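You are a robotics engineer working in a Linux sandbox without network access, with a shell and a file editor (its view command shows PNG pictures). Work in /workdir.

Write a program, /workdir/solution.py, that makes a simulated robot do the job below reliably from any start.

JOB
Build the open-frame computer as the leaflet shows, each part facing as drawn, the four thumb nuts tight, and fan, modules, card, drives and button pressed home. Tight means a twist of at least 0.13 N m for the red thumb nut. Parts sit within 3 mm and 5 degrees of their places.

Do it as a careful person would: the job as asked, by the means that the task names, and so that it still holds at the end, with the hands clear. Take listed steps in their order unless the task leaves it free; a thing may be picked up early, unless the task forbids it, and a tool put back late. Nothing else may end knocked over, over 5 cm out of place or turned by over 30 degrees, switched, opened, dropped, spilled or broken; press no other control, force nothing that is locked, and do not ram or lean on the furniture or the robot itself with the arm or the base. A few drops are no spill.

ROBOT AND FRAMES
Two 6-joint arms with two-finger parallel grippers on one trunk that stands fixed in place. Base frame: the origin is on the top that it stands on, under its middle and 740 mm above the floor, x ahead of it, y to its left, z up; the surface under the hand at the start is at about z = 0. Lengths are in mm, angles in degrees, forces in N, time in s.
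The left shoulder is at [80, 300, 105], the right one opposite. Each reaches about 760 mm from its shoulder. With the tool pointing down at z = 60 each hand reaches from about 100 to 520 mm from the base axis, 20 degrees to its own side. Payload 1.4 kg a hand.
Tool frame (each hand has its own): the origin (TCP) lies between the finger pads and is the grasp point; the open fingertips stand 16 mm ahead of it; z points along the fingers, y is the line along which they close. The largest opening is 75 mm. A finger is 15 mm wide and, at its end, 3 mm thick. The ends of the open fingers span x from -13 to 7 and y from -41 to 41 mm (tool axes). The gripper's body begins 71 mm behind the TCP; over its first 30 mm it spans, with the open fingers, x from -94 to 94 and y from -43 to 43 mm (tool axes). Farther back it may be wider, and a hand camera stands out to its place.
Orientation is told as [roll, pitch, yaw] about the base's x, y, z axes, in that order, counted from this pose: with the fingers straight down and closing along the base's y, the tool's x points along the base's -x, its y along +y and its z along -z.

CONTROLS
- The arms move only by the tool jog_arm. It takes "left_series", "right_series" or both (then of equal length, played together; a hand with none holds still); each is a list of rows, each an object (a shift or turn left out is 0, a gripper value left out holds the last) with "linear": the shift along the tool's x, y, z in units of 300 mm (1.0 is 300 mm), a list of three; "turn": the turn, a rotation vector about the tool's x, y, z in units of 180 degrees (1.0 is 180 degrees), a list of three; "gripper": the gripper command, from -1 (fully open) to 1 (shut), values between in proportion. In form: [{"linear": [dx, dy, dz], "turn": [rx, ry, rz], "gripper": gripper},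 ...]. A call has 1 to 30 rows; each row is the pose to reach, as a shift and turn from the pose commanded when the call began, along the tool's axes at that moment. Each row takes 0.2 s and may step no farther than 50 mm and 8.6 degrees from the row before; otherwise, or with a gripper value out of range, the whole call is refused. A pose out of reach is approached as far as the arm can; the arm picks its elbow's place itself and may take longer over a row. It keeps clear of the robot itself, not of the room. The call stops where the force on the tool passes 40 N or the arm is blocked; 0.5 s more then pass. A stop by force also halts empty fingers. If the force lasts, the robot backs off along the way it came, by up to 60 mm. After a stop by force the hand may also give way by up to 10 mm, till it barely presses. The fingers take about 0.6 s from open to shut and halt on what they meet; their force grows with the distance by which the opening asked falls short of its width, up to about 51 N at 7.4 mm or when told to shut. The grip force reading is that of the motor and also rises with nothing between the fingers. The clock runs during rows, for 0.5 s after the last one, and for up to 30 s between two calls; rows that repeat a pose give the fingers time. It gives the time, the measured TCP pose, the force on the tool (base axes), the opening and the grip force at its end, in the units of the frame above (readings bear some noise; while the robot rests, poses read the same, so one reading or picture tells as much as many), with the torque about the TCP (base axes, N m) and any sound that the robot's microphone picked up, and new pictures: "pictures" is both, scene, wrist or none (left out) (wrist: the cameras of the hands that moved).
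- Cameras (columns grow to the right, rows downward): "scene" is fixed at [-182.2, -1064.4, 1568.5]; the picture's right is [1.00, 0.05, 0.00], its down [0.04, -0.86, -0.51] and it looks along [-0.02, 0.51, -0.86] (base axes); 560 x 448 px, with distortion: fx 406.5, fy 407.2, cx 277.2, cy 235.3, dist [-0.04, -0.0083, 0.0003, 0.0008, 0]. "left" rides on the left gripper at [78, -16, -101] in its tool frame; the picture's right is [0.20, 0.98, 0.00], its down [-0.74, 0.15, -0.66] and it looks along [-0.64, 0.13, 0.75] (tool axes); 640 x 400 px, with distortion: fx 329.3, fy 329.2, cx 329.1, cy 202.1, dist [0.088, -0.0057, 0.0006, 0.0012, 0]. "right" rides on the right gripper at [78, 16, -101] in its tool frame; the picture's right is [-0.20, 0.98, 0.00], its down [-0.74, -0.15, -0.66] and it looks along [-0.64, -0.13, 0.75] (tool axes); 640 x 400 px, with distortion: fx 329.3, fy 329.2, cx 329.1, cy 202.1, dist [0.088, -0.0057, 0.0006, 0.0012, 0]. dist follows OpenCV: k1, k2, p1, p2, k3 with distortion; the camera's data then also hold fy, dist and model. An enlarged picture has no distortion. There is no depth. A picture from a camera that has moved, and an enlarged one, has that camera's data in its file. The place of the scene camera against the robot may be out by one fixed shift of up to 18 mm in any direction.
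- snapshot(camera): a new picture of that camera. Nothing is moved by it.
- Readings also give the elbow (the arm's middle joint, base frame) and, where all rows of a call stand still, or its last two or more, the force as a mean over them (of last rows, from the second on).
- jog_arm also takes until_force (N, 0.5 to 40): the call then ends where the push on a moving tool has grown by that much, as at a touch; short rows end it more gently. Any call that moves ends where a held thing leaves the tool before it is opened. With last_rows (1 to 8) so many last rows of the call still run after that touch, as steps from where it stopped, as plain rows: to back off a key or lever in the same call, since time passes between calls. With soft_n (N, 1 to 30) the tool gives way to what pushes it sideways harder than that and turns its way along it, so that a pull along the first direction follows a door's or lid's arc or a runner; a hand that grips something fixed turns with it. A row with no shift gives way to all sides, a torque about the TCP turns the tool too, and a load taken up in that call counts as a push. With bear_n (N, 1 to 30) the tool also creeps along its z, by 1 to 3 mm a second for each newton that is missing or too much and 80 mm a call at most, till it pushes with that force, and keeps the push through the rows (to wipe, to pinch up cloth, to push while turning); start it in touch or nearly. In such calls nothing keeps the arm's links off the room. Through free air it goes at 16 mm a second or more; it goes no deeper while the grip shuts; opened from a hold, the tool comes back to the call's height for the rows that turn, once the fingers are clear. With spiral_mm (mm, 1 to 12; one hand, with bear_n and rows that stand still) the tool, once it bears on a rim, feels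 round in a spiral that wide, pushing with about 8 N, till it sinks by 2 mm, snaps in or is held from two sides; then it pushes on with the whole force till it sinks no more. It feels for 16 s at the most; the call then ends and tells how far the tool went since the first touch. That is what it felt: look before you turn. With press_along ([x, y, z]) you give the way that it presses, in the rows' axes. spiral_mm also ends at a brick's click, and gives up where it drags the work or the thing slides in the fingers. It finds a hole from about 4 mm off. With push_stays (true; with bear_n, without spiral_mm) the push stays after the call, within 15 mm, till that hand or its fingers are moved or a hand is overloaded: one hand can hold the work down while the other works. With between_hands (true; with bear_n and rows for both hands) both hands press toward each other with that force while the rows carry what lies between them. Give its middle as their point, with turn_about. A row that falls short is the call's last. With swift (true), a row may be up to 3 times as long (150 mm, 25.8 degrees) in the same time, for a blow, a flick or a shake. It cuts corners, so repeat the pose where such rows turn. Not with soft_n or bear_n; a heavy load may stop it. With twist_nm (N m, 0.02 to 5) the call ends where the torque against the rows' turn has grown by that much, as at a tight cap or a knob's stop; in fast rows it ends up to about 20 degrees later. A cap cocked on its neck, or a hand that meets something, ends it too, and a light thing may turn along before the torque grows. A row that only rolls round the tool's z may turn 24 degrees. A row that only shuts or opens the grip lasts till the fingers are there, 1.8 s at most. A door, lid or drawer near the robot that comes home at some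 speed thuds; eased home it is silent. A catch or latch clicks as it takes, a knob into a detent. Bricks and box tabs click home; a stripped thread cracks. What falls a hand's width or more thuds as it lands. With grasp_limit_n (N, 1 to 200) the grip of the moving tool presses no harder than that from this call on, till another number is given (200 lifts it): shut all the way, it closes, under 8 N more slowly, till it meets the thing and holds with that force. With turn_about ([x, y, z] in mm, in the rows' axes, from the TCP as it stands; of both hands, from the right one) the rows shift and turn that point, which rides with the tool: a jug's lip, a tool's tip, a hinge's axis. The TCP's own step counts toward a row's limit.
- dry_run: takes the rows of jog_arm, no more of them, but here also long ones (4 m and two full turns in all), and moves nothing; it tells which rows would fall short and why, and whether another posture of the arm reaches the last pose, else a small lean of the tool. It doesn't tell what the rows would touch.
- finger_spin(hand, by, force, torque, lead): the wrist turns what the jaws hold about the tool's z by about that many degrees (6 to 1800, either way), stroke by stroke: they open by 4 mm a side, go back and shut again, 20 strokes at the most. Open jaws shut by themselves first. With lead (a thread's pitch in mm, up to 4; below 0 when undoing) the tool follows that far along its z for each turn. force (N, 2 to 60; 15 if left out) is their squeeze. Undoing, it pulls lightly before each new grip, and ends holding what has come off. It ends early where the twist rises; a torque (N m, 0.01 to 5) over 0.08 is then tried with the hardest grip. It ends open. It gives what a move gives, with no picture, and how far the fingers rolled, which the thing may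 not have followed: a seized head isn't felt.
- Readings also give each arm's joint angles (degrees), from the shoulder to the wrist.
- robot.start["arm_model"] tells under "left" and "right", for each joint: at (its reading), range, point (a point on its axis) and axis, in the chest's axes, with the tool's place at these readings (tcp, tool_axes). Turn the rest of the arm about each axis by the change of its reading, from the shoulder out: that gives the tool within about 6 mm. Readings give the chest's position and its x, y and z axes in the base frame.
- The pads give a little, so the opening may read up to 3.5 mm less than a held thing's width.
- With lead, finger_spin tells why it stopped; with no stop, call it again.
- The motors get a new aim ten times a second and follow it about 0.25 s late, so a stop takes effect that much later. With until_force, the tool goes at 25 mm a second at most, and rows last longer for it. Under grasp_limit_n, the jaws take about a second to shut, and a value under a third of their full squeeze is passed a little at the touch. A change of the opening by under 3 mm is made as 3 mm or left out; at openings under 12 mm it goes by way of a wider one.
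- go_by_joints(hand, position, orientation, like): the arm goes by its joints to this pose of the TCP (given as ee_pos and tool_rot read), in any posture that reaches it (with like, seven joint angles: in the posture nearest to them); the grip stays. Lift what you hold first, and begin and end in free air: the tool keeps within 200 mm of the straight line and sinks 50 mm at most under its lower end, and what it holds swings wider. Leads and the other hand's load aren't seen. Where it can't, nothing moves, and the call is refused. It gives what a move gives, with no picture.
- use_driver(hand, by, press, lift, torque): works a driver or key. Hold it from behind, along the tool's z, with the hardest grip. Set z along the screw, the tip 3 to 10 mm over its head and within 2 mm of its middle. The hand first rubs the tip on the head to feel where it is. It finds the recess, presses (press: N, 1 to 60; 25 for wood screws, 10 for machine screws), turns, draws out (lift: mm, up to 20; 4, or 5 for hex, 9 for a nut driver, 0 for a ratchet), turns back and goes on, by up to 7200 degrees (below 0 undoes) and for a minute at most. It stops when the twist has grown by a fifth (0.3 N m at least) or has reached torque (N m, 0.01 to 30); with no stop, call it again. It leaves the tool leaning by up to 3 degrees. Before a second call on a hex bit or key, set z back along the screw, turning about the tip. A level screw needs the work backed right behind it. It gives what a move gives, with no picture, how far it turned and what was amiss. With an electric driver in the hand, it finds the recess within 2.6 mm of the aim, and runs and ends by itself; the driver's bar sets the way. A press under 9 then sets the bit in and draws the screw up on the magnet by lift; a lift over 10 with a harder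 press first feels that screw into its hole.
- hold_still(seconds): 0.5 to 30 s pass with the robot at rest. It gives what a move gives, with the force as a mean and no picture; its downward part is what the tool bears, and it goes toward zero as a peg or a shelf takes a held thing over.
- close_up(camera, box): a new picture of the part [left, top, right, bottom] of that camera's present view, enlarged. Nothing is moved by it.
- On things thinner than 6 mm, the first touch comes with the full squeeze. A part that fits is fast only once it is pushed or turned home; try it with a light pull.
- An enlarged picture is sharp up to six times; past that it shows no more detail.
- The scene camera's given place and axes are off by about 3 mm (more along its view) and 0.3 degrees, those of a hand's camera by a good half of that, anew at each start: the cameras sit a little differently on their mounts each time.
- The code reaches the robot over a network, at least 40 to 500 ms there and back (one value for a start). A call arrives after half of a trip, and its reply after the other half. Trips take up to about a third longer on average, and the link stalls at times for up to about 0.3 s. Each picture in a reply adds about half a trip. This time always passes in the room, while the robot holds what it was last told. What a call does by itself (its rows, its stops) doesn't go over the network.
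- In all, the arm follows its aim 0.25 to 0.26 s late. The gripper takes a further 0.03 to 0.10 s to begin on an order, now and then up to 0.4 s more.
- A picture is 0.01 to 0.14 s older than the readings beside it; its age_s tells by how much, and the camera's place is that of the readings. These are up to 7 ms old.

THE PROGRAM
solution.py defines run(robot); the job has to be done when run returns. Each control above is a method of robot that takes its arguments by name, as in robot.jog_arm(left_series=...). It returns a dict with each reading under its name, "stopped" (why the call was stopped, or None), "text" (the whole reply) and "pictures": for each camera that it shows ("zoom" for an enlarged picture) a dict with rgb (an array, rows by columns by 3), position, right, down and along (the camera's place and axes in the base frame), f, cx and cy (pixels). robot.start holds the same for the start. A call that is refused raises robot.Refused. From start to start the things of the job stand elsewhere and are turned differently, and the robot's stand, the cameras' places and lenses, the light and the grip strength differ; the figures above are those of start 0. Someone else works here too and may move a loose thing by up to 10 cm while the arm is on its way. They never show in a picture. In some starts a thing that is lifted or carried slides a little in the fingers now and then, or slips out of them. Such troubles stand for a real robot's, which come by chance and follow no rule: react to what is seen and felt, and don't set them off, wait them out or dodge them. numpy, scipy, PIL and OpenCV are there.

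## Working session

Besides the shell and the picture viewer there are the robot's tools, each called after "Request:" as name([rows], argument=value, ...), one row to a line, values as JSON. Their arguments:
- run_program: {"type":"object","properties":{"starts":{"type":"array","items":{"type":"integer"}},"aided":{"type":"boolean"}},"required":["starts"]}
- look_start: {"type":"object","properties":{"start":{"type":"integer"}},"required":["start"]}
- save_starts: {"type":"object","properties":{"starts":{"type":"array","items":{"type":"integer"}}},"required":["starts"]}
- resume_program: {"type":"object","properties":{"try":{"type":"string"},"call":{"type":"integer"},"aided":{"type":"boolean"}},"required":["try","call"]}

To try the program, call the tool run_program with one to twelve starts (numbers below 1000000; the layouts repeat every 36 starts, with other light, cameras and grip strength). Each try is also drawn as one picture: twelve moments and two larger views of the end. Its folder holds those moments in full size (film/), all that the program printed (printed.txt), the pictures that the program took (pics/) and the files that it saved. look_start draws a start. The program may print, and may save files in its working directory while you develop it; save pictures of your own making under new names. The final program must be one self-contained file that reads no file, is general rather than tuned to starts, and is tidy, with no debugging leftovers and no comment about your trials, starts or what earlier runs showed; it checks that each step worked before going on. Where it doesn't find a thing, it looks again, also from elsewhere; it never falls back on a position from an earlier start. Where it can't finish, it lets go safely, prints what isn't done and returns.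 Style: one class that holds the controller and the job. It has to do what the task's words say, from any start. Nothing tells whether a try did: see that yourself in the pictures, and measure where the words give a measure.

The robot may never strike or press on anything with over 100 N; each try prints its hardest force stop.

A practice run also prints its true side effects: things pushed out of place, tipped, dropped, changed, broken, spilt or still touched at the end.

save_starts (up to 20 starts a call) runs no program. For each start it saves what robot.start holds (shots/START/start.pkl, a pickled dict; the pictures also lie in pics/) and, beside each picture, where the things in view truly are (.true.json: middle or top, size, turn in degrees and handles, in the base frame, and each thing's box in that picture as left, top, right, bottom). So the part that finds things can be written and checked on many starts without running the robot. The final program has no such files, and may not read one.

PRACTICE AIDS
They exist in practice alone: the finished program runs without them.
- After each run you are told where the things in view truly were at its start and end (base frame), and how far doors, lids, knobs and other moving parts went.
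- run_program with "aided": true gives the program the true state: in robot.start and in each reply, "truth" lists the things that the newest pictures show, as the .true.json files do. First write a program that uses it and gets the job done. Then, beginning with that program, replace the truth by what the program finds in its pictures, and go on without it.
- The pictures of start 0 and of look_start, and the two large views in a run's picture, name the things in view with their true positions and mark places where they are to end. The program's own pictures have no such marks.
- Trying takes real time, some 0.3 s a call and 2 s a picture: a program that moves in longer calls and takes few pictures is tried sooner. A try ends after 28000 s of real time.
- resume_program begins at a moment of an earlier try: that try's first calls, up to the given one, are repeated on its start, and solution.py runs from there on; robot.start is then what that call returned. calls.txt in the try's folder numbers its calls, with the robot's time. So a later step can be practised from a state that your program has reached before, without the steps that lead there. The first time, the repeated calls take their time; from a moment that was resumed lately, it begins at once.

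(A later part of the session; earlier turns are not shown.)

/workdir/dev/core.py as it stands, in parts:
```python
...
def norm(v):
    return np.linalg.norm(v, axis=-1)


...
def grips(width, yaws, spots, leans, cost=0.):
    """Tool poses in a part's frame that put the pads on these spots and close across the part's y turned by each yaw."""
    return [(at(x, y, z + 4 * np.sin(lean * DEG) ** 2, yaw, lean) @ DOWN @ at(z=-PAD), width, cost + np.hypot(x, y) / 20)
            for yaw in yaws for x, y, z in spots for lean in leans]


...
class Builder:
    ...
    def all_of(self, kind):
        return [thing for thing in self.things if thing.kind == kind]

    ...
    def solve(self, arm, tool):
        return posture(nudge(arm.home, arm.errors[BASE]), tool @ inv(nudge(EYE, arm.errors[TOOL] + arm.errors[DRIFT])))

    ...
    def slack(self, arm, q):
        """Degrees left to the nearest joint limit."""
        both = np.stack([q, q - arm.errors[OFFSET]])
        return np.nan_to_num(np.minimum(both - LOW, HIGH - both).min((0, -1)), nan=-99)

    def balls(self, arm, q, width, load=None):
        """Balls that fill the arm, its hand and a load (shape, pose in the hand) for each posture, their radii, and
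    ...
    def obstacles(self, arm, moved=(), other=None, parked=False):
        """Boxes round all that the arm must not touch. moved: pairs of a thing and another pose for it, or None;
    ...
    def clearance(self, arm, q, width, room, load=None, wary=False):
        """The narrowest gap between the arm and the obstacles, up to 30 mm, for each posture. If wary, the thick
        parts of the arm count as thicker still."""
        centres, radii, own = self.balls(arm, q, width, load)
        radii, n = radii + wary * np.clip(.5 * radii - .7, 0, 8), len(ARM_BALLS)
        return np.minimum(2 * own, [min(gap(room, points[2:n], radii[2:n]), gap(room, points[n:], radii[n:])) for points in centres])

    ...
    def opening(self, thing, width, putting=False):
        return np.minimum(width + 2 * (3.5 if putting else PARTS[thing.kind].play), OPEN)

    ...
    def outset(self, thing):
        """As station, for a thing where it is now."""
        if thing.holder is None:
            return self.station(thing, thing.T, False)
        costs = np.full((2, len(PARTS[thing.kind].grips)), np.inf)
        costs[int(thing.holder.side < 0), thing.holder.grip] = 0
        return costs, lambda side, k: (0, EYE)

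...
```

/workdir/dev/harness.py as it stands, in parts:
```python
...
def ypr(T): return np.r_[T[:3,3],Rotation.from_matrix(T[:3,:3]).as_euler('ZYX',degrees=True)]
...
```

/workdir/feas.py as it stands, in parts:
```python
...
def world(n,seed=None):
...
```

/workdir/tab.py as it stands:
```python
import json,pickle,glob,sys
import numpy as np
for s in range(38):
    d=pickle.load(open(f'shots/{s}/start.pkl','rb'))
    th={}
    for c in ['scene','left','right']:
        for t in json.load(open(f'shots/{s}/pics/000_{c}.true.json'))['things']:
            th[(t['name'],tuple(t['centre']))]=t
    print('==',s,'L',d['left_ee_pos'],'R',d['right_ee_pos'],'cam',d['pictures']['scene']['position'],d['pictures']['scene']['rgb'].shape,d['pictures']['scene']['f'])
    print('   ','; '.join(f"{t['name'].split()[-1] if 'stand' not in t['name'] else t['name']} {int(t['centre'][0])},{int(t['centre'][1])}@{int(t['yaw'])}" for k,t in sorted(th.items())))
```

```bash
cd /workdir; cat src/h_hand.py src/i_nuts.py
```

```text
    # ------------------------------------------------------------ taking and putting

    def by_size(self):
        return sorted((thing for thing in self.things if thing.kind != 'leaflet'), key=lambda thing: -thing.shape.radius)

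    def hosts(self):
        return [thing for thing in self.things if thing.kind in ('frame', 'board') and thing.placed]

    def inspect(self, arm, thing, wider=0., beside=()):
        """Looks closely at a thing. Returns whether it was made out."""
        middle = apply(self.where(thing), thing.shape.middle)
        return thing.kind in self.look(arm, [*beside, thing], middle, 2 * thing.shape.radius + 30 + wider, thing)

    def withdraw(self, arm, distance):
        """Backs the hand off along its fingers, even where its commanded pose isn't known."""
        if arm.synced:
            self.slide(arm, self.tool(arm) @ at(z=-distance), 8)
        else:
            self.drive(arm, posture(arm.home, np.array([chain(arm.home, arm.cmd)[6] @ at(z=-back) for back in np.linspace(4, distance + 5, 6)])))
            arm.cmd = arm.read

    def straddle(self, arm, width):
        """Sets the fingertips down on the ledge round the chip's lid, which is too low to grip by sight alone.
        Returns whether the lid is between them."""
        self.set_fingers(arm, width + .9)
        if arm.width < width + 3:
            self.dip(arm, DOWN, 5.5)
            self.set_fingers(arm, width - 3.5)
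        return abs(arm.width - width) < 1.8

    def grasp(self, arm, thing, k):
        """Shuts the fingers on a thing that rests somewhere or that the other hand holds."""
        part, giver = PARTS[thing.kind], thing.holder
        grip, width = part.grips[k], self.opening(thing, part.widths[k], thing.placed)
        beside = self.hosts() if thing.placed else []

        def tool(back):
            return self.where(thing) @ grip @ at(z=-back)

        need(self.travel(arm, self.solve(arm, tool(BACK)), width, [self.solve(arm, tool(-2))]), 'no way to it')
        self.set_fingers(arm, width)
        self.look(arm, self.by_size(), subject=thing)
        if not (self.inspect(arm, thing, 15, beside) or self.inspect(arm, thing, 90, beside)):
            if giver is None and not thing.placed:
                self.forget(thing)
            raise RuntimeError('it is not where it was seen')
        self.slide(arm, tool(20))
        self.inspect(arm, thing, 0, beside)
        self.settle(arm, EYE, tool(20), [2, 1.2, 4, 2, 2, 2])
        short = 2 * (thing.kind == 'chip')
        self.slide(arm, tool(short), 5)
        self.inspect(arm, thing, 0, beside)
        self.settle(arm, EYE, tool(short), [1, .6 if short else 1, 1.5, 1.5, 3, 2])
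        there = np.all(np.abs(between(self.tool(arm), tool(short))[:3]) < [3.5, 4, 4.5])
        if there and (not short or self.straddle(arm, part.widths[k])):
            self.set_fingers(arm, 0)
        if abs(arm.width - part.widths[k] + 1.2) > (1 if short else 3.5):
            self.set_fingers(arm, width)
            self.withdraw(arm, BACK)
            raise RuntimeError('the fingers missed it')
        pads = at(z=PAD)
        slip = between(pads, inv(self.tool(arm)) @ tool(0) @ pads) * [1, 0, not short, 0, 1, 0]
        T = nudge(pads, slip) @ inv(grip @ pads)
        A = adjoint(inv(T) @ pads)
        arm.held, arm.grip = thing, k
        self.restart(thing, T, A @ spread([1, .4, 1], [1, 2.5, 1]) @ A.T, arm)
        if giver is not None:
            giver.held = None
            self.set_fingers(giver, width)
            self.withdraw(giver, BACK)

    def pick(self, arm, thing, k):
        self.park(self.partner(arm))
        thing.origin = thing.T
        self.grasp(arm, thing, k)
        self.slide(arm, at(z=PARTS[thing.kind].rise + 5) @ self.tool(arm), 6)
        self.inspect(arm, thing)

    def hand_over(self, thing, arm, k):
        """Passes a held thing on to this arm."""
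        giver = thing.holder
        T, cost = self.meeting(thing, *(k, giver.grip)[::arm.side])
        need(cost < np.inf, 'the hands cannot meet')
        need(self.travel(giver, self.solve(giver, T @ inv(thing.T))), 'no way to the other hand')
        self.inspect(giver, thing)
        self.grasp(arm, thing, k)
        self.inspect(giver, thing)
        self.inspect(arm, thing)

    def release(self, arm):
        """Opens the fingers and backs off."""
        thing, arm.held = arm.held, None
        self.restart(thing, self.where(thing), spread(1, 1.5))
        self.set_fingers(arm, self.opening(thing, PARTS[thing.kind].widths[arm.grip], True))
        self.withdraw(arm, BACK)

    def facing(self, thing, goal):
        """The turn of the goal that suits the grip with which a thing is held."""
        costs, crowded = self.station(thing, goal, True)
        hold = int(thing.holder.side < 0), thing.holder.grip
        need(costs[hold] < np.inf and crowded(*hold)[0] < np.inf, 'its place is out of reach with this grip')
        return crowded(*hold)[1]

    def put_down(self, thing, spot):
        arm, spot = thing.holder, spot @ self.facing(thing, spot)
        self.park(self.partner(arm))
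        above = at(z=PARTS[thing.kind].rise + 10) @ spot @ inv(thing.T)
        need(self.travel(arm, self.solve(arm, above)), 'no way to the table')
        self.look(arm, self.by_size(), subject=thing)
        self.slide(arm, at(z=6) @ spot @ inv(thing.T), 5)
        self.dip(arm, thing.T, self.where(thing)[2, 3] - spot[2, 3] + 6)
        self.release(arm)
        shift = between(spot, thing.T) * [1, 1, 0, 0, 0, 1]
        self.restart(thing, nudge(spot, shift), spread([2, 2, .3], [.15, .15, 3]))
        self.inspect(arm, thing, 15)

    def bring(self, things, goal):
        """Takes one of these things in a grip with which it can be put at the goal."""
        for _ in range(3):
            way, thing = self.best_way(things, goal)
            self.note('way', way, thing)
            need(way.cost < np.inf, 'it is out of reach')
            self.current, self.holds, things = thing, way.holds, [thing]
            if thing.holder is None:
                self.pick(way.holds[0][0], thing, way.holds[0][1])
            for arm, k in way.holds[1:]:
                self.hand_over(thing, arm, k)
            if way.spot is None:
                return thing
            self.put_down(thing, way.spot)
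        raise RuntimeError('no grip suits its place')

    # ------------------------------------------------------------ fitting parts

    def offset(self, thing, host, seat):
        """The step from a seat, turned as suits the thing, to the thing."""
        steps = [between(self.where(host) @ seat @ turn, self.where(thing)) for turn in PARTS[thing.kind].turns]
        return min(steps, key=lambda step: abs(step[5]))

    def press(self, arm, force, sideways=(0, 0, 0)):
        """Pushes a held thing down, and then also sideways, with a growing force, and eases off again."""
        start, q, point = arm.cmd, self.joints(arm), self.where(arm.held)[:3, 3]
        down, aside = force * self.thrust(arm, q, point), self.thrust(arm, q, point, sideways)
        shares = [(min(step / (3 if np.any(sideways) else 6), 1), np.clip(step / 5 - .4, 0, 1)) for step in range(1, 9)]
        if self.drive(arm, [np.clip(start + a * down + b * aside, LOW, HIGH) for a, b in shares]):
            self.note('pressed', arm)
            self.drive(arm, [start] * 3)

    def insert(self, thing, host, seat):
        """Guides a held thing into its seat while both cameras look on, and pushes it home if the grip is central."""
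        arm, part, partner = thing.holder, PARTS[thing.kind], self.partner(thing.holder)
        seat, size = seat @ self.facing(thing, self.where(host) @ seat), 2 * thing.shape.radius + 30
        allowed, mouth = [.45, .45, 1, 1.8, 1.8, 1e3 if part.round else .5 / thing.shape.radius / DEG], mouth_height(thing.kind, seat)

        def goal(height):
            return self.where(host) @ seat @ at(z=height)

        def height():
            return between(goal(0), self.where(thing))[2]

        def on_rim():
            return height() > mouth - .7

        def check(wider=0):
            point = goal(height() / 2 + mouth / 2)[:3, 3]
            return set().union(*(self.look(eye, self.hosts() + [thing], point, size + wider, thing) for eye in eyes))

        def align():
            self.slide(arm, goal(mouth + 6) @ inv(thing.T), 5)
            for _ in range(4):
                check()
                above = height() - mouth
                if not 3 < above < 10:
                    self.dip(arm, thing.T, above - 6)
                if not self.settle(arm, thing.T, goal(mouth - 1), allowed, True, 4) and 3 < above < 10:
                    break

        def feel():
            """Touching the rim tells the depth at which the camera sees a small thing; then it is pushed toward the hole."""
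            if part.round and self.reply[arm.name + '_force'][2] > 3:
                sight = self.where(thing)[:3, 3] - self.camera(arm)[:3, 3]
                shift = sight / max(-sight[2], norm(sight) / 2) * np.clip(height() - mouth - .3, 0, 2.5)
                thing.T = thing.T @ pose(p=shift @ self.where(thing)[:3, :3])
            way = (goal(height()) - self.where(thing))[:3, 3] + self.rng.normal(0, [.2, .2, 0])
            self.press(arm, 3.5, 2.2 * way / norm(way))

        def lower():
            for _ in range(8):
                before = height()
                if before > part.rest + 1:
                    self.slide(arm, goal(max(before - 12, part.rest - 3)) @ inv(thing.T), 4, 0)
                if height() > before - 2:
                    break

        def loosely_in():
            step = between(goal(part.rest), self.where(thing))
            return step[2] < min(3, (mouth - part.rest) / 2.2) and norm(step[:2]) < 2.5

        self.park(partner)
        need(self.travel(arm, self.solve(arm, goal(mouth + 18) @ inv(thing.T))), 'no way to its place')
        self.snapped, self.aim = False, (thing, goal)
        central = norm(apply(inv(thing.T), (0, 0, PAD))[:2]) < 13
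        for attempt in range(5):
            if not arm.synced:
                self.sync(arm)
            if attempt in (0, 2):
                eyes = [arm] + [partner] * self.watch(partner, goal(mouth + 5)[:3, 3], thing, spread(allowed[:3], allowed[3:]))
            seen = set().union(*(self.look(eye, self.by_size(), subject=thing) for eye in eyes))
            if not seen & check(30) & {'frame', 'board'}:
                self.slide(arm, at(z=50) @ self.tool(arm))
                self.follow_frame()
                raise RuntimeError('the frame is not where it was seen')
            align()
            self.note('settled', arm)
            self.dip(arm, thing.T, height() - mouth + 8)
            check()
            self.note('dipped', arm)
            for _ in range(2):
                if on_rim():
                    feel()
                    check()
                    self.note('felt', arm)
            if on_rim():
                continue
            lower()
            for force in (part.push, part.push + 5)[:1 + part.snaps] if central or not part.snaps else [5]:
                if arm.synced and not self.snapped:
                    self.press(arm, force)
            check()
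            self.note('down', arm)
            if self.snapped or loosely_in() and (attempt > 0 or not (central and part.snaps)):
                self.release(arm)
                thing.placed = True
                check(20)
                self.note('released', arm)
                return
        self.slide(arm, goal(mouth + 18) @ inv(thing.T), 5)
        raise RuntimeError('it does not go in')

    def press_home(self, thing):
        """Takes a thing that lies loose in its seat by the middle and pushes it home."""
        part = PARTS[thing.kind]
        costs, crowded = self.station(thing, thing.T, True)
        (side, k), cost = cheapest(costs + 10 * part.costs, lambda *hold: crowded(*hold)[0])
        need(cost < np.inf, 'it cannot be pressed home')
        arm = self.arms[side]
        thing.T = thing.T @ crowded(side, k)[1]
        self.park(self.partner(arm))
        self.grasp(arm, thing, k)
        self.note('regrip', arm)
        self.dip(arm, thing.T, 3)
        self.press(arm, part.push + 3)
        self.release(arm)
        self.inspect(arm, thing, 20, self.hosts())
        self.note('home', arm)

    # ------------------------------------------------------------ turning nuts

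    def stroke(self, arm, nut, seat):
        """The best way for an arm to turn a nut on its seat: its worth, and the tool poses of a stroke in the seat's frame."""
        room, best = self.obstacles(arm, [(nut, None)], parked=True), (0, None)
        for lean in (0, 10, -10, 20, -20, 30, -30, 40, -40):
            if best[0] < LONGEST_STROKE - abs(lean):
                tools = np.array([T for T, _, _ in grips(18, range(720, 0, -6), [(0, 0, 14.5)], [lean])])
                q = self.solve(arm, seat @ tools[:60])
                free = np.minimum(self.slack(arm, q), self.slack(arm, self.solve(arm, at(z=25) @ seat @ tools[:60]))) > 4
                free[free] = self.clearance(arm, q[free], NUT_OPENING, room, wary=True) > .5
                for usable, run in itertools.groupby(range(120), lambda k: free[k % 60]):
                    run = list(run)
                    spare = max(len(run) - LONGEST_STROKE // 6, 0) // 2
                    run = run[spare:len(run) - spare]
                    if usable and 6 * len(run) - abs(lean) > best[0]:
                        best = 6 * len(run) - abs(lean), tools[run]
        return best

    def sweep(self, arm, tools, push=0., **options):
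        """Takes the tool through poses, one a row, pushing down."""
        q = self.solve(arm, tools)
        directions = np.clip(np.diff(q, axis=0, prepend=[self.joints(arm)]) / .1, -1, 1)
        commands = [self.command(arm, goal, direction) + push * self.thrust(arm, goal, T[:3, 3])
                    for goal, direction, T in zip(q, directions, tools)]
        return self.drive(arm, np.clip(commands + commands[-1:], LOW, HIGH), swift=True, **options)

    def tighten(self, nut, host, seat):
        """Turns a nut down, stroke by stroke, till it is tight."""
        ways = [(self.stroke(arm, nut, self.where(host) @ seat), arm) for arm in self.arms]
        (worth, tools), arm = max(ways, key=lambda way: way[0][0])
        need(worth > 20, 'there is no room to turn it')

        def height():
            return between(self.where(host) @ seat, nut.T)[2]

        def axis():
            return self.where(host) @ seat @ at(z=max(height(), 0))

        def check():
            self.cov[nut.states, nut.states] += spread([.1, .1, 1], .1)
            self.look(arm, self.hosts() + [nut], axis()[:3, 3], 80, nut)
            self.note('turned', arm)

        def twist():
            self.sweep(arm, axis() @ tools[:1])
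            self.set_fingers(arm, 0, grasp_limit_n=38)
            done = 0
            for stop in range(4, min(13, len(tools)) * (height() < 2.2), 2):
                rows, done = tools[done + 1:stop + 1], stop
                if not self.sweep(arm, axis() @ rows, 2):
                    break
                if self.reply[arm.name + '_ft_torque'][2] > TIGHT:
                    return True
            self.sweep(arm, axis() @ tools[done:][::-2][::-1], 2)
            nut.T = nut.T @ at(z=-PITCH * (len(tools) - 1) / 60)
            return False

        self.park(self.partner(arm))
        arm.synced = False
        for count in range(int(5400 / worth)):
            if arm.synced:
                self.sweep(arm, axis() @ tools[::2][::-1])
            else:
                need(self.travel(arm, self.solve(arm, at(z=25) @ axis() @ tools[0]), NUT_OPENING), 'no way to it')
                self.set_fingers(arm, NUT_OPENING)
                check()
                self.slide(arm, axis() @ tools[0], 5)
            if count % 3 == 0:
                check()
            tight = twist()
            self.set_fingers(arm, NUT_OPENING, grasp_limit_n=200)
            if tight or not arm.synced:
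                check()
                self.withdraw(arm, 25)
            if tight:
                return
        self.withdraw(arm, 25)
        raise RuntimeError('it does not get tight')
```

```bash
cd /workdir; cat src/j_job.py src/z_dev.py; cat dev/harness.py; cat feas.py
```

```text
    # ------------------------------------------------------------ the job

    def secure(self, thing, host, seat):
        """Makes a thing fast that has been put into its seat, and checks that it sits right."""
        part = PARTS[thing.kind]

        def sits():
            step = self.offset(thing, host, seat)
            rise = step[2] - part.rest + (thing.kind == 'chip') * 19 * norm(step[3:5])
            return norm(step[:2]) < 3 and rise < 2 and norm(step[3:5]) < (9 if part.round or part.snaps else 4) * DEG

        thing.placed = self.snapped or sits()
        for _ in range(2):
            arm = None if thing.placed else self.overlook(thing.T[:3, 3], 150)
            if arm is not None:
                turn = at(yaw=self.offset(thing, host, seat)[5] / -DEG)
                self.look(arm, self.hosts())
                self.restart(thing, pose(level(thing.T @ turn)[:3, :3], apply(host.T @ seat, (0, 0, part.rest))), spread(1, 1.5))
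                thing.placed = self.inspect(arm, thing, 30, self.hosts()) and sits()
        need(thing.placed, 'it does not sit right')
        if thing.kind == 'nut':
            self.tighten(thing, host, seat)
        elif part.snaps and not self.snapped:
            self.press_home(thing)
            thing.placed = self.snapped
            need(self.snapped, 'it does not snap in')

    def recover(self):
        """Frees the hands after a mishap, and sets the planner against the grips that led to it."""
        for arm, k in self.holds:
            grips = PARTS[self.current.kind].grips
            alike = np.exp(-norm(grips[:, :3, 3] - grips[k, :3, 3]) / 20 - norm((grips - grips[k])[:, :3, :3].reshape(-1, 9)))
            self.current.shunned = self.current.shunned + 2 * np.outer([arm.side > 0, arm.side < 0], alike)
        self.holds = []
        for arm in self.arms:
            self.cov += self.upset(None, arm) / 2
            if arm.held is not None and arm.held.placed:
                self.release(arm)
            elif arm.held is None and not arm.parked:
                self.set_fingers(arm, arm.width + 4 * (arm.width > 3), grasp_limit_n=200)
                self.withdraw(arm, 25)

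    def install(self, kind, host_kind, seat):
        """One step of the leaflet, begun anew whenever something goes wrong. Returns what is amiss, or None."""
        self.current, self.holds, amiss = None, [], None
        for attempt in range(12):
            try:
                if amiss is not None:
                    self.recover()
                self.search([kind, host_kind])
                self.allow_sliding()
                host, loose = self.all_of(host_kind), [thing for thing in self.all_of(kind) if not thing.placed]
                if self.current is None or not self.current.placed:
                    need(host and loose, 'it cannot be found')
                    held = [thing for thing in loose if thing.holder is not None]
                    self.insert(self.bring(held or loose, host[0].T @ seat), host[0], seat)
                self.secure(self.current, host[0], seat)
                return None
            except RuntimeError as trouble:
                amiss = str(trouble)
                print(f'{kind}: {amiss}')
        return amiss

    def finish(self):
        """Puts back what a hand still holds and takes the hands clear."""
        for arm in self.arms:
            for attempt in range(3):
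                try:
                    if arm.held is not None and arm.held.placed:
                        self.release(arm)
                    elif arm.held is not None:
                        self.put_down(arm.held, arm.held.origin)
                    self.park(arm)
                except RuntimeError as trouble:
                    print(f'{arm.name} hand: {trouble}')

    def build(self):
        self.begin()
        for number, (kind, host_kind, seat) in enumerate(STEPS):
            amiss = self.install(kind, host_kind, seat)
            if amiss is not None:
                print(f'Stopped at the {kind}: {amiss}. Not done:', ', '.join(step[0] for step in STEPS[number:]))
                break
        else:
            print('The computer is built.')
        self.finish()
    def note(self, *a):
        pass
import sys,time,pickle,os
os.environ['OPENBLAS_NUM_THREADS']='1'
sys.path.insert(0,'/workdir/dev')
import core
from core import *
np.set_printoptions(precision=2,suppress=True,linewidth=220)
NAMES={'open frame':('frame',PLATE_Z-23),'green motherboard':('board',21.6-36),'white spacer':('spacer',-8),'red thumb nut':('nut',-10),'start button':('button',-12),'cpu chip':('chip',-2),
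 'heat sink':('sink',-18),'heat sink fan':('fan',-8),'ram module':('module',-17),'graphics card':('card',-38),'solid-state drive':('drive',-50),'chip stand':('chip_stand',-7),
 'module stand':('module_stand',-5),'card stand':('card_stand',-8),'drive stand':('drive_stand',-11),'motherboard rest':('board_stand',-10),'computer leaflet':('leaflet',-133)}
def tpose(t):
    k,dz=NAMES[t['name']];c=t['centre'];return k,at(c[0],c[1],c[2]+dz,t['yaw'])@at(y=2.9*(k=='card'))
def ypr(T): return np.r_[T[:3,3],Rotation.from_matrix(T[:3,:3]).as_euler('ZYX',degrees=True)]
def dd(s): return np.r_[s[:3],s[3:]/DEG]
core.ypr=ypr;core.dd=dd
def overlay(view,items,others,s=1.):
    o=(255*(view.rgb[...,::-1]/255.)**.75).astype(np.uint8);o=cv2.resize(o,None,fx=s,fy=s,interpolation=cv2.INTER_CUBIC) if s!=1 else o.copy()
    for m,M in items:
        e=visible_edges(view,m,M,[x for x in others if not np.allclose(x[1],M,atol=4) or x[0] is not m],900)
        if not len(e.u): continue
        off,q=edge_candidates(view,e,3,.8,3);good=(q*(np.abs(off)<1.3)).max(1)>.3
        for u,g in zip(e.u,good): cv2.circle(o,tuple(np.round(((u+.5)*s-.5)*8).astype(int)),6,(0,255,255) if g else (255,0,255),-1,cv2.LINE_AA,3)
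    return o
class Spy:
    def __init__(s,r): sys.stdout=open('log.txt','w',1);s.r=r;s.start=r.start;s.Refused=r.Refused;s.truth=r.start.get('truth');s.n=0;s.t={};s.time=0
    def __getattr__(s,name):
        f=getattr(s.r,name)
        def g(**k):
            t=time.time();o=f(**k);s.n+=1;s.t[name]=s.t.get(name,0)+time.time()-t;s.time=o.get('time',s.time)
            if o.get('pictures'): s.truth=o.get('truth')
            if o.get('stopped'): print('  STOP',s.n,name,o['stopped'])
            for kk in o:
                if kk not in s.start and 'every row' not in kk and not kk.startswith('stop') and not o.get('pictures') and 'mean force' not in kk and 'joints allow' not in kk: print('  KEY',s.n,kk,o[kk])
            for l in o.get('text','').split('\n'):
                if l and not l.startswith(('time','left_','right_','chest','stop','heard')) and 'joints allow a turn' not in l and not o.get('pictures'): print('  #',s.n,l[:400])
            return o
        return g
class Dev(Builder):
    cheat=False;verbose=0
    def __init__(s,robot):
        s.views=[];s.calls=[];s.t0=time.time();s.tm={};super().__init__(Spy(robot))
    def say(s,*a): print(f'[{s.robot.n} {s.robot.time:.0f}s {time.time()-s.t0:.0f}r]',*a,flush=True)
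    def call(s,control,**k):
        o=super().call(control,**k)
        s.calls.append(dict(n=s.robot.n,control=control,stopped=o.get('stopped'),opts={a:b for a,b in k.items() if 'series' not in a},arms=[dict(cmd=a.cmd,read=a.read,synced=a.synced,F=o[a.name+'_force'],M=o[a.name+'_ft_torque'],w=a.width,held=a.held and a.held.kind,moved=a.name+'_series' in k) for a in s.arms]))
        return o
    def note(s,what,arm,thing=None):
        if what=='spotted':
            k,a,f,W=thing;r=s.views[arm.no];r.setdefault('spots',[]).append((k,float(a),0 if f is None else float(f.score),W[:2,3].round()))
            if f is not None and f.good and f.count>=15 and f.score*a>=CONVINCING: r['fits'].append((k,f.M,float(f.score),True,None))
            return
        if what=='way':
            s.say('WAY',thing.kind,ypr(s.where(thing))[[0,1,3]].round(),round(float(arm.cost),1),[(a.name,int(k),ypr(PARTS[thing.kind].grips[k]@at(z=PAD)@DOWN).round().astype(int).tolist()) for a,k in getattr(arm,'holds',[])],'' if getattr(arm,'spot',None) is None else ypr(arm.spot)[[0,1,3]].round());return
        t,goal=s.aim;s.say(' ',what,t.kind,dd(between(goal(0),s.where(t))),'F',s.reply[arm.name+'_force'],'w',arm.width,f'v{len(s.views)-1}')
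    def settle(s,arm,T,goal,allowed,*a,**k):
        n=s.robot.n;e0=dd(between(goal,s.tool(arm)@T));r=super().settle(arm,T,goal,allowed,*a,**k)
        if s.verbose and s.robot.n>n: s.say('   settle',r,s.robot.n-n,e0,'->',dd(between(goal,s.tool(arm)@T)))
        return r
    def checkpoint(s,name):
        d={k:v for k,v in s.__dict__.items() if k not in('robot','views','calls','t0','tm','reply','aim','holds')}
        d['reply']={k:v for k,v in s.reply.items() if k!='pictures'};d['n']=s.robot.n;d['time']=s.robot.time
        pickle.dump(d,open(f'ck_{s.robot.n}.pkl','wb'));s.say('CHECKPOINT',name)
    @classmethod
    def restore(c,robot,run,n):
        import glob
        s=c.__new__(c);d=pickle.load(open(glob.glob(f'/workdir/runs/{run}*')[0]+f'/ck_{n}.pkl','rb'));s.robot=Spy(robot);s.robot.n=d.pop('n');s.robot.time=d.pop('time')
        s.__dict__.update(d);s.views=[];s.calls=[];s.t0=time.time();s.tm={}
        for t in s.things: t.shape=SHAPES[t.kind];t.placed|=t.kind=='frame'
        s.__dict__.pop('verbose',0);s.snapped=False;s.holds=[];s.__dict__.setdefault('last_seen',None);s.__dict__.setdefault('paper',np.zeros(CHART.shape[:2]))
        for t in s.things: t.__dict__.setdefault('shunned',0.);t.__dict__.setdefault('stand',None);t.__dict__.setdefault('merit',1.);t.__dict__.setdefault('origin',t.T)
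        if run<'033':
            for t in s.all_of('card'): t.T=t.T@at(y=2.9)
        for a in s.arms: a.__dict__.setdefault('woods',[]);a.drift=slice(a.states.stop-6,a.states.stop)
        return s
    def take(s,arm,point=None,size=60.):
        v=super().take(arm,point,size);v.no=len(s.views);v.truth=s.robot.truth
        os.makedirs('v',exist_ok=True);name=os.path.abspath(f'v/{v.no}.'+('png' if point is None and not getattr(s,'done',0) else 'jpg'));cv2.imwrite(name,v.rgb,[] if name[-3:]=='png' else [cv2.IMWRITE_JPEG_QUALITY,93,cv2.IMWRITE_JPEG_SAMPLING_FACTOR,cv2.IMWRITE_JPEG_SAMPLING_FACTOR_444])
        s.views.append(dict(file=name,f=v.f,centre=v.centre,valid=cv2.imencode('.png',v.valid.astype(np.uint8))[1],arm=arm.name,width=arm.width,mount=arm.mount,read=arm.read,cmd=arm.cmd,up=v.up,call=s.robot.n,truth=v.truth,fits=[],
            camera=s.tool(arm)@arm.mount,other=(s.partner(arm).width,s.tool(s.partner(arm))),things=[(t.kind,s.where(t)) for t in s.things]))
        return v
    def measure(s,view,thing,*a,**k):
        t=time.time();prior=inv(s.tool(view.arm)@view.arm.mount)@s.where(thing);f=super().measure(view,thing,*a,**k);s.tm['fit']=s.tm.get('fit',0)+time.time()-t
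        r=s.views[view.no];r['camera']=s.tool(view.arm)@view.arm.mount;r['things']=[(t.kind,s.where(t)) for t in s.things]
        if f is not None:
            r['fits'].append((thing.kind,f.M,float(f.score),bool(f.good),prior))
            if s.verbose>1 or (s.verbose and not f.good): print(f'    v{view.no} {thing.kind} score {f.score:.2f} n {f.count:.0f} step',dd(f.step),'' if f.good else 'BAD')
        return f
    def route(s,*a,**k):
        t=time.time();p=super().route(*a,**k);s.tm['route']=s.tm.get('route',0)+time.time()-t
        if p is None: s.say('NO ROUTE',a[0].name,s.joints(a[0]),a[1])
        return p
    def discover(s,view,*a,**k):
        if not s.cheat: return super().discover(view,*a,**k)
        for t in view.truth or []:
            if t['name'] not in NAMES: continue
            k,T=tpose(t)
            if not any(o.kind==k and norm(s.where(o)[:2,3]-T[:2,3])<15 for o in s.things) and (k in s.missing() or 'stand' in k):
                if s.last_seen is not None: s.say('REFOUND',t,'last',ypr(s.last_seen))
                s.add_thing(k,T,spread([1,1,3 if k=='frame' else .3],[3,.3,1] if k=='module' else [.15,2 if k=='card' else .15,1]) if k!='leaflet' else spread(10,3))
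        for t in sorted(s.things,key=lambda t:-t.shape.radius):
            if t.kind!='leaflet': s.measure(view,t)
    def install(s,kind,host,seat):
        r=super().install(kind,host,seat);t=s.current;H=s.all_of(host)[0].T@seat
        s.say('DONE' if r is None else 'GAVE UP',kind,'est',dd(s.offset(t,s.all_of(host)[0],seat)) if t is not None else '','true',[ypr(inv(H)@T)[:4] for T in s.truth_of(kind) if norm(T[:2,3]-H[:2,3])<15],s.snapped)
        s.done=getattr(s,'done',0)+(r is None);s.checkpoint(kind);return r
    def job(s,last=99):
        try:
            if not s.things: s.begin();s.checkpoint('survey')
            for st in STEPS[getattr(s,'done',0):last]:
                if s.install(*st) is not None: break
            s.finish()
        except Exception:
            import traceback;traceback.print_exc(file=sys.stdout)
        finally: s.dump()
    def truth_of(s,kind): return [tpose(t)[1] for t in s.robot.truth or [] if t['name'] in NAMES and NAMES[t['name']][0]==kind]
    def dump(s):
        pickle.dump(dict(views=s.views,calls=s.calls,things=[(t.kind,s.where(t)) for t in s.things],errors=[a.errors for a in s.arms]),open('log.pkl','wb'))
        s.say('times',{k:round(v) for k,v in {**s.robot.t,**s.tm}.items()})
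def load_view(r):
    rgb=cv2.imdecode(r['jpg'],1) if 'jpg' in r else cv2.imread(r['dir']+'/v/'+os.path.basename(r['file']) if 'dir' in r else r['file']);v=Record(rgb=rgb,f=r['f'],centre=r['centre'],valid=(np.unpackbits(r['valid'])[:rgb.size//3].reshape(rgb.shape[:2]) if 'jpg' in r else cv2.imdecode(r['valid'],0))>0,blurred={},up=r['up'])
    v.gripper=gripper_shape(r['width']);v.scene=[(v.gripper,inv(r['mount']))]+([(gripper_shape(r['other'][0]),inv(r['camera'])@r['other'][1])] if 'other' in r else [])+[(SHAPES[k],inv(r['camera'])@T) for k,T in r['things']];return v
import sys,glob,json;sys.path.insert(0,'/workdir/dev')
from harness import *
class Fake:
    def __init__(s,n): s.start=pickle.load(open(f'/workdir/shots/{n}/start.pkl','rb'))
def world(n,seed=None):
    b=Builder(Fake(n));rng=np.random.default_rng(n if seed is None else seed)
    for f in glob.glob(f'/workdir/shots/{n}/pics/*.true.json'):
        J=json.load(open(f));J=J if isinstance(J,list) else J['things']
        for t in J:
            if t['name'] in NAMES:
                k,T=tpose(t)
                if not any(o.kind==k and norm(o.T[:2,3]-T[:2,3])<5 for o in b.things): b.add_thing(k,T,spread(1,1))
    for a in b.arms: a.errors[OFFSET]=rng.normal(size=6)*[1,1.5,2,2.5,2,3];a.read=a.cmd=b.parking(a);a.width=0
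    return b
if __name__=='__main__':
  for n in map(int,sys.argv[1:]):
    b=world(n);fr=b.all_of('frame')[0];bo=b.all_of('board')[0];out=[]
    from collections import Counter
    c=Counter(t.kind for t in b.things);miss={k:v-c[k] for k,v in dict(spacer=4,nut=4,module=2,drive=2,card=1,chip=1,sink=1,fan=1,button=1,leaflet=1).items() if c[k]<v}
    B=at(BOARD_X,0,17.6)
    steps=[('spacer',at(BOARD_X+x,y,0)) for x,y in HOLES]+[('board',B)]+[('nut',B@at(*p)) for p in HOLES[:2]]+[('chip',B@at(*SOCKET,3)),('sink',B@at(*SOCKET,7.4))]+[('nut',B@at(*p,13.7)) for p in POSTS]+[('fan',B@at(*SOCKET,37))]+[('module',B@at(*p)) for p in SLOTS]+[('card',B@at(*CARD_SLOT)),('button',at(*RING,3))]+[('drive',at(*p)) for p in BAYS[::-1]]
    for kind,S in steps:
        G=fr.T@S;loose=[t for t in b.all_of(kind) if not t.placed]
        if not loose: continue
        t0=time.time();way,t=b.best_way(loose,G);c=way.cost
        if c<np.inf: s=f'{kind[:3]}:'+''.join(a.name[0] for a,k in way.holds)+('' if way.spot is None else 'T')+f'{c:.0f}'+(f'({time.time()-t0:.0f}s)' if time.time()-t0>3 else '')
        else:
            f=lambda st:''.join(x for i,x in enumerate('LR') if cheapest(st[0][i],lambda k:st[1](i,k)[0])[1]<np.inf) or '!!'
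            s=f'[{kind[:3].upper()} {f(b.outset(t))}>{f(b.station(t,G,True))}]'
        t.T=G;t.placed=True
        if kind=='nut': s+='/%d'%max(b.stroke(a,t,G)[0] for a in b.arms)
        out.append(s)
    print(n,ypr(fr.T)[[0,1,3]].round(),miss or '',' '.join(out),flush=True)
```

```bash
cd /workdir; cat > unreach.py <<'E'
import sys
from feas import *
for n,kind in ((0,'card'),(1,'module'),(20,'module'),(8,'fan')):
    b=world(n)
    print('layout',n,kind,'frame',ypr(b.all_of('frame')[0].T)[:4])
    for t in b.all_of(kind):
        costs,crowded=b.outset(t)
        print('  at',ypr(t.T)[:4],'reachable grips',np.isfinite(costs).sum(1))
        for side,arm in enumerate(b.arms):
            ks=np.flatnonzero(np.isfinite(costs[side]))
            if not len(ks):
                tools=t.T@PARTS[kind].grips
                stops=np.stack([tools,tools@at(z=-BACK),at(z=PARTS[kind].rise+5)@tools]);sl=b.slack(arm,b.solve(arm,stops))
                k=sl.min(0).argmax();print('   ',arm.name,'best slack',sl[:,k],b.solve(arm,tools[k]),ypr(PARTS[kind].grips[k]@at(z=PAD)@DOWN));continue
            room=b.obstacles(arm,[(t,t.T)],parked=True);out=[]
            for k in ks:
                T=at(z=2)@t.T@PARTS[kind].grips[k];q=b.solve(arm,np.array([T,T@at(z=-20),T@at(z=-40)]));w=b.opening(t,PARTS[kind].widths[k])
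                out.append((b.clearance(arm,q,w,room).min(),b.clearance(arm,q,w,room,wary=True).min(),k,b.balls(arm,q,w)[2].min()))
            for o in sorted(out)[::-1][:3]: print('   ',arm.name,np.round(o,1),ypr(PARTS[kind].grips[o[2]]@at(z=PAD)@DOWN).round(),b.solve(arm,t.T@PARTS[kind].grips[o[2]]).round())
        print('   near:',[(o.kind,ypr(o.T)[[0,1,3]].round().tolist()) for o in b.things if o is not t and norm(o.T[:2,3]-t.T[:2,3])<200])
E
python unreach.py; python tab.py | head -50
```

```text
layout 0 card frame [ 342. -252.   16.  -88.]
  at [ 187.69 -754.91    4.    -68.  ] reachable grips [0 0]
    left best slack [-99. -99. -99.] [ -93.09     nan     nan     nan   58.32 -143.86] [ -0. -54.  58.  90. -70.  -0.]
    right best slack [10.93  0.08  6.11] [-63.09  51.29 -31.09  73.91 -39.82 -83.6 ] [ -0. -54.  58.  90.  40.   0.]
   near: [('spacer', [194.0, -620.0, -143.0]), ('sink', [328.0, -620.0, -84.0]), ('card_stand', [189.0, -757.0, -68.0])]
layout 1 module frame [313. 190.  16. -90.]
  at [513. 443.   4. -64.] reachable grips [20  0]
    left [  7.    6.2 131.  159.5] [ 18.   0.  26. 180.  20.   0.] [ 28.  49. -30.  71. -20. -88.]
    left [  7.    6.2 101.  157.5] [  0.   0.  26. 180.  20.   0.] [ 30.  50. -31.  73. -20. -86.]
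    left [  6.8   6.2 188.  160.5] [ 54.   0.  26.   0. -30.   0.] [ 17.  48. -34.  70. -30.  80.]
    right best slack [-99. -99. -99.] [ 68.56    nan    nan    nan -43.8  159.57] [-54.   0.  26.   0. -70.   0.]
   near: [('module', [547.0, 459.0, -64.0]), ('drive', [443.0, 629.0, -96.0]), ('module_stand', [530.0, 451.0, -64.0])]
  at [547. 459.   4. -64.] reachable grips [0 0]
    left best slack [ 8.34 -5.31  3.98] [ 28.46  64.58 -48.92  76.4  -39.96 -86.79] [ 54.   0.  26. 180.  40.   0.]
    right best slack [-99. -99. -99.] [ 67.11    nan    nan    nan -45.07 158.6 ] [-54.   0.  26.   0. -70.   0.]
   near: [('module', [513.0, 443.0, -64.0]), ('drive', [443.0, 629.0, -96.0]), ('module_stand', [530.0, 451.0, -64.0])]
layout 20 module frame [328. 206.  16.  -8.]
  at [509. 442.   4. -72.] reachable grips [6 0]
    left [  7.    6.5  16.  159.5] [-54.   0.  26.   0.  10.   0.] [ 15.  49. -34.  75.  10.  87.]
    left [  7.    6.2  18.  159.9] [-54.   0.  26.   0.  20.   0.] [ 12.  51. -33.  74.  20.  83.]
    left [  6.8   6.2 163.  158.6] [ 36.   0.  26. 180.  10.   0.] [ 22.  50. -34.  75. -10. -86.]
    right best slack [-99. -99. -99.] [ 67.58    nan    nan    nan -37.54 163.76] [-54.   0.  26.   0. -70.   0.]
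   near: [('module', [545.0, 454.0, -72.0]), ('module_stand', [527.0, 448.0, -72.0])]
  at [545. 454.   4. -72.] reachable grips [0 0]
    left best slack [-99. -99. -99.] [ 39.48    nan    nan    nan -60.97 139.01] [-54.   0.  26.   0. -70.   0.]
    right best slack [-99. -99. -99.] [ 65.99    nan    nan    nan -38.97 162.88] [-54.   0.  26.   0. -70.   0.]
   near: [('module', [509.0, 442.0, -72.0]), ('module_stand', [527.0, 448.0, -72.0])]
layout 8 fan frame [347. 186.  16. -90.]
  at [516. 693.   0. 173.] reachable grips [4 0]
    left [-16.  -24.   40.  217.3] [  0.   0.  12. -90. -50.   0.] [ 33.  54. -31.  29.  36. -37.]
    left [-24.8 -32.8  27.  209.9] [  0.   0.  12. 180. -50.   0.] [ 49.  58. -39.  37. -40.  44.]
    left [-26.6 -34.6  39.  213.2] [  0.   0.  13. -90. -60.   0.] [ 31.  50. -16.  10.  43. -33.]
    right best slack [-99. -99. -99.] [  59.1      nan     nan     nan   52.35 -131.55] [  0.   0.  13.   0. -60.   0.]
   near: [('drive', [368.0, 646.0, -106.0]), ('drive', [379.0, 685.0, -106.0]), ('drive_stand', [374.0, 665.0, -106.0])]
== 0 L [398.2, 293.1, 121.7] R [187.4, -631.0, 116.8] cam [ -182.2 -1064.4  1568.5] (448, 560, 3) 406.5
    card stand 189,-757@-68; chip 336,-502@-59; drive stand 430,222@-104; card 185,-756@-68; motherboard 292,39@-90; sink 328,-620@-84; fan 91,90@33; frame 342,-252@-88; module 528,7@-65; module 562,24@-65; nut 432,-557@-86; nut 473,-615@-132; drive 425,202@-104; drive 435,241@-104; button 134,-496@-113; spacer 194,-620@-143
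== 1 L [187.1, 630.7, 107.0] R [398.3, -294.8, 121.3] cam [-327.5 1654.3 1488.9] (448, 560, 3) 336.3
    card stand 210,-307@-61; leaflet 608,84@-95; drive stand 445,649@-96; card 207,-308@-61; motherboard 293,508@-91; sink 234,-87@-96; fan 255,705@-70; module stand 530,451@-64; frame 313,190@-90; module 513,443@-64; module 547,459@-64; nut 367,-199@108; nut 453,-246@94; drive 443,629@-96; drive 447,669@-96; spacer 419,-171@-85
== 2 L [397.3, 293.6, 113.0] R [252.1, -482.9, 122.4] cam [ -490.3 -1067.1  1432.1] (448, 560, 3) 367.4
    card stand 352,-575@-101; chip 332,-303@-78; drive stand 337,446@-103; card 350,-573@-101; motherboard 269,232@-96; fan 195,391@96; module stand 431,220@-83; frame 312,-70@-89; module 413,217@-83; module 450,222@-83; nut 272,-469@168; nut 402,-298@-14; drive 333,426@-103; drive 341,465@-103; spacer 360,-368@-134; spacer 382,-470@-137
== 3 L [187.3, 628.8, 106.4] R [397.7, -294.4, 121.7] cam [ -674.9 -1690.   1559.9] (448, 560, 3) 494.3
    card stand 217,-358@-65; drive stand 331,624@-93; card 214,-358@-65; motherboard 304,453@-86; sink 500,-249@39; fan 152,670@-136; module stand 475,474@-106; frame 344,149@-96; module 457,480@-106; module 493,469@-106; nut 388,-125@-69; drive 328,600@-93; drive 332,643@-93; button 483,-77@-94
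== 4 L [398.6, 293.8, 112.5] R [398.6, -293.3, 120.9] cam [-1266.6  -565.5  1496.3] (448, 560, 3) 337.8
    card stand 352,-346@-57; chip stand 223,-102@-92; leaflet 569,122@-92; chip 223,-102@-92; drive stand 233,645@-76; card 349,-347@-57; motherboard 265,454@-92; sink 470,-229@-6; fan 519,620@-13; module stand 423,441@-87; frame 260,148@-94; module 404,440@-87; module 441,442@-87; nut 426,159@64; drive 228,664@-76; drive 238,626@-76
== 5 L [397.9, 293.5, 124.2] R [86.5, -639.5, 121.3] cam [ -615.  -1126.7  1519.4] (448, 560, 3) 354.9
    chip 413,-510@-79; drive stand 376,244@-90; card 376,-772@-107; motherboard 317,60@-89; sink 241,-526@-69; fan 149,183@-13; frame 333,-254@-101; module 435,45@-90; module 473,45@-90; nut 266,-642@-66; nut 340,-614@7; nut 435,-616@17; drive 376,224@-90; drive 376,264@-90; button 102,-640@-147; spacer 152,-536@118
== 6 L [398.3, 293.4, 113.7] R [398.2, -293.3, 122.0] cam [ -573.5 -1760.8  1011.8] (448, 560, 3) 438.9
    chip stand 347,-258@-112; chip 347,-258@-112; card 379,-528@-101; motherboard 311,243@-93; sink 161,-395@-78; fan 228,422@24; module stand 516,249@-83; frame 249,12@-179; module 497,247@-83; module 534,252@-83; nut 366,-339@-150; nut 419,-239@32; nut 445,-399@75; drive 352,437@-113; drive 368,473@-113; button 320,-618@118
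== 7 L [397.0, 293.9, 112.8] R [399.3, -293.6, 121.2] cam [ -949.  -1208.3  1539.7] (448, 560, 3) 403.2
    card stand 414,-394@-125; leaflet 625,32@-91; card 412,-392@-125; motherboard 310,387@-88; sink 427,-256@-167; fan 114,480@-70; module stand 555,358@-69; frame 313,90@-90; module 537,351@-69; module 573,365@-69; drive 297,570@-112; drive 312,607@-112; button 427,-154@178; spacer 443,173@-28
== 8 L [187.7, 629.9, 103.1] R [398.5, -293.6, 121.2] cam [-541.8 -855.7 1423.7] (448, 560, 3) 378.6
    card stand 210,-263@-56; chip stand 266,-40@-92; chip 266,-40@-92; drive stand 374,665@-106; card 207,-264@-56; motherboard 268,484@-94; sink 445,-70@83; fan 516,693@173; module stand 530,477@-104; frame 347,186@-90; module 511,481@-104; module 548,472@-104; nut 232,-395@72; drive 368,646@-106; drive 379,685@-106; button 500,347@5
== 9 L [398.9, 293.8, 113.3] R [398.3, -294.1, 121.9] cam [-626.5 1525.  1336.8] (448, 560, 3) 326.4
    chip stand 335,-283@-91; chip 335,-283@-91; drive stand 338,468@-78; card 276,-576@-117; motherboard 299,255@-91; sink 382,-461@173; fan 469,439@143; module stand 465,260@-105; frame 311,-62@-92; module 447,265@-105; module 483,255@-105; nut 440,-300@-112; drive 334,487@-78; drive 343,448@-78; spacer 412,-362@95; spacer 485,-377@161
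== 10 L [397.9, 292.6, 112.8] R [398.5, -293.9, 121.4] cam [-1439.   -518.3  1398.6] (448, 560, 3) 346.6
    chip 356,-124@-80; card 234,-365@-61; motherboard 312,395@-90; sink 106,-125@62; fan 156,396@162; module stand 482,418@-77; frame 313,90@-90; module 464,413@-77; module 501,422@-77; nut 474,-137@-85; drive 355,562@-97; drive 360,601@-97; button 387,-213@166; spacer 441,-87@-65; spacer 478,-85@-11; spacer 491,106@-80
== 11 L [397.9, 293.6, 105.2] R [399.1, -293.8, 121.5] cam [-1675.   1615.6   821.4] (448, 560, 3) 335.7
    card stand 349,-269@-106; leaflet 628,135@-90; drive stand 417,694@-83; card 346,-267@-106; motherboard 306,480@-90; sink 258,-21@99; fan 250,673@67; module stand 529,476@-54; frame 320,222@-3; module 514,465@-54; module 545,488@-54; drive 415,713@-83; drive 419,674@-83
== 12 L [398.4, 292.6, 113.1] R [398.5, -294.1, 121.8] cam [-1014.3  1810.6  1262.6] (448, 560, 3) 350.8
    card stand 231,-247@-86; leaflet 633,315@-90; drive stand 422,717@-93; card 228,-246@-86; motherboard 251,546@-95; sink 477,-124@153; fan 103,690@-95; module stand 421,566@-76; frame 320,246@-90; module 403,561@-76; module 440,570@-76; nut 446,95@118; drive 421,697@-93; drive 423,737@-93; button 464,341@33; spacer 492,74@-99
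== 13 L [397.4, 292.6, 115.8] R [398.5, -293.8, 123.3] cam [-1541.5  -561.4  1223.6] (448, 560, 3) 338.0
    card stand 201,-371@-118; chip stand 388,-155@-67; leaflet 604,66@-94; chip 388,-155@-67; drive stand 422,586@-101; card 199,-369@-118; motherboard 307,399@-92; sink 367,-302@-74; fan 162,424@-135; module stand 451,405@-92; frame 349,84@-86; module 432,405@-92; module 470,404@-92; drive 418,566@-101; drive 426,606@-101; spacer 488,-184@37
== 14 L [398.8, 293.0, 135.5] R [398.6, -293.9, 121.2] cam [-1193.8  -901.4  1419.5] (448, 560, 3) 344.0
    chip stand 300,-371@-96; leaflet 625,-222@-90; chip 300,-371@-96; drive stand 371,333@-115; card 311,-639@-90; motherboard 280,140@-92; sink 379,-505@-70; frame 300,-124@-16; module 518,127@-57; module 549,148@-57; nut 438,-368@68; nut 456,-297@120; drive 363,315@-115; drive 380,351@-115; spacer 371,-367@149; spacer 519,-491@45
== 15 L [397.8, 293.3, 114.5] R [398.4, -294.2, 123.0] cam [-1336.3  1385.4  1505.4] (448, 560, 3) 283.0
    card stand 222,-328@-89; leaflet 516,166@-89; drive stand 202,672@-82; card 219,-326@-89; motherboard 180,504@-89; sink 278,-182@-71; fan 221,782@-164; module stand 353,540@-79; frame 220,209@-89; module 335,536@-79; module 372,543@-79; nut 355,233@91; nut 482,-96@-173; drive 199,692@-82; drive 205,653@-82
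== 16 L [398.1, 292.3, 113.0] R [398.0, -294.1, 121.9] cam [-1162.5  -818.8  1165.2] (448, 560, 3) 339.6
    card stand 353,-245@-59; chip stand 280,-9@-67; leaflet 630,245@-89; chip 280,-9@-67; card 350,-245@-59; motherboard 303,545@-90; sink 454,-25@-90; fan 156,491@-37; module stand 450,480@-85; frame 259,224@91; module 431,478@-85; module 469,481@-85; nut 407,322@-62; drive 313,732@-93; drive 315,772@-93; button 226,-79@-68
== 17 L [397.5, 293.4, 112.5] R [399.0, -293.5, 121.2] cam [ -654.5 -1009.5  1154. ] (448, 560, 3) 361.1
    card stand 315,-229@-91; leaflet 603,245@-90; chip 279,-4@-69; card 312,-228@-91; motherboard 309,550@-90; sink 485,-80@-148; fan 85,626@-82; module stand 487,551@-95; frame 335,245@-86; module 468,553@-95; module 506,550@-95; nut 396,-350@116; nut 458,-233@174; drive 342,779@-72; drive 354,741@-72; button 147,177@-83
== 18 L [397.4, 292.9, 105.5] R [399.4, -293.5, 123.6] cam [-1554.7 -1239.4  1305.7] (448, 560, 3) 395.1
    chip stand 388,-273@-54; chip 388,-273@-54; card 341,-525@-94; motherboard 286,256@-88; sink 111,-91@105; fan 549,385@19; frame 310,-45@-92; module 444,238@-87; module 482,240@-87; nut 429,-445@-129; nut 536,-320@28; drive 312,421@-108; drive 324,459@-108; button 96,-417@140; spacer 374,-461@85; spacer 469,-325@53
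== 19 L [398.2, 293.1, 113.3] R [206.4, -516.0, 121.8] cam [-1563.6  -915.9  1075.9] (448, 560, 3) 331.3
    card stand 313,-530@-90; chip 362,-308@-125; card 310,-529@-90; motherboard 303,249@-92; sink 430,-410@16; fan 134,137@-171; frame 315,-47@-88; module 534,221@-76; module 571,229@-76; nut 292,-380@55; nut 297,-425@-92; nut 442,-510@-20; drive 375,451@-82; drive 381,411@-82; spacer 200,-492@22; spacer 382,-629@89
== 20 L [187.6, 630.4, 107.4] R [397.6, -294.1, 121.4] cam [-1274.3  -625.5  1373.3] (448, 560, 3) 341.4
    card stand 205,-352@-110; chip stand 461,36@-61; chip 461,36@-61; drive stand 372,632@-105; card 203,-350@-110; motherboard 304,451@-93; sink 256,-192@160; fan 24,462@124; module stand 527,448@-72; frame 328,206@-8; module 509,442@-72; module 545,454@-72; drive 367,613@-105; drive 377,651@-105; spacer 429,-116@-172; spacer 435,-364@-79
== 21 L [396.8, 293.0, 113.5] R [398.4, -293.5, 121.4] cam [-1424.1  -741.8  1272.3] (448, 560, 3) 335.3
    card stand 283,-469@-117; drive stand 416,546@-111; card 280,-466@-117; motherboard 305,353@-89; fan 272,607@88; module stand 546,325@-121; frame 304,52@-88; module 529,335@-121; module 562,315@-121; nut 389,-319@-37; nut 393,-204@-73; drive 409,527@-111; drive 423,565@-111; button 483,-120@91; spacer 415,-162@138; spacer 496,-165@57
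== 22 L [397.6, 292.7, 112.3] R [399.2, -293.5, 121.3] cam [-1673.  -1347.1  1543.7] (448, 560, 3) 451.8
    card stand 427,-333@-79; chip stand 373,-69@-98; leaflet 632,110@-90; chip 373,-69@-98; drive stand 280,640@-111; card 424,-333@-79; motherboard 304,451@-93; sink 476,-227@166; fan 386,642@84; module stand 473,431@-94; frame 322,157@-90; module 455,432@-94; module 492,430@-94; drive 273,622@-111; drive 287,659@-111; button 438,-104@87
== 23 L [397.5, 293.1, 112.7] R [397.8, -294.3, 121.6] cam [-1239.9 -1052.6  1297.1] (448, 560, 3) 346.8
    chip stand 302,-368@-118; chip 302,-368@-118; drive stand 451,313@-87; card 202,-659@-126; motherboard 273,143@-89; sink 500,-461@-174; fan 253,383@62; frame 331,-147@-92; module 424,132@-76; module 461,142@-76; nut 442,-394@-87; drive 450,336@-87; drive 452,293@-87; button 397,-404@-176; spacer 392,-355@112; spacer 500,-277@86
== 24 L [397.5, 294.2, 112.1] R [397.5, -293.3, 121.0] cam [-1222.1  -827.3  1154.9] (448, 560, 3) 337.5
    card stand 305,-337@-76; chip stand 416,-68@-68; leaflet 611,113@-89; chip 416,-68@-68; drive stand 423,652@-104; card 302,-336@-76; motherboard 303,445@-90; fan 167,610@-93; module stand 463,445@-78; frame 292,157@-89; module 444,440@-78; module 481,449@-78; nut 433,104@-19; drive 418,633@-104; drive 428,672@-104; button 452,-306@116
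```

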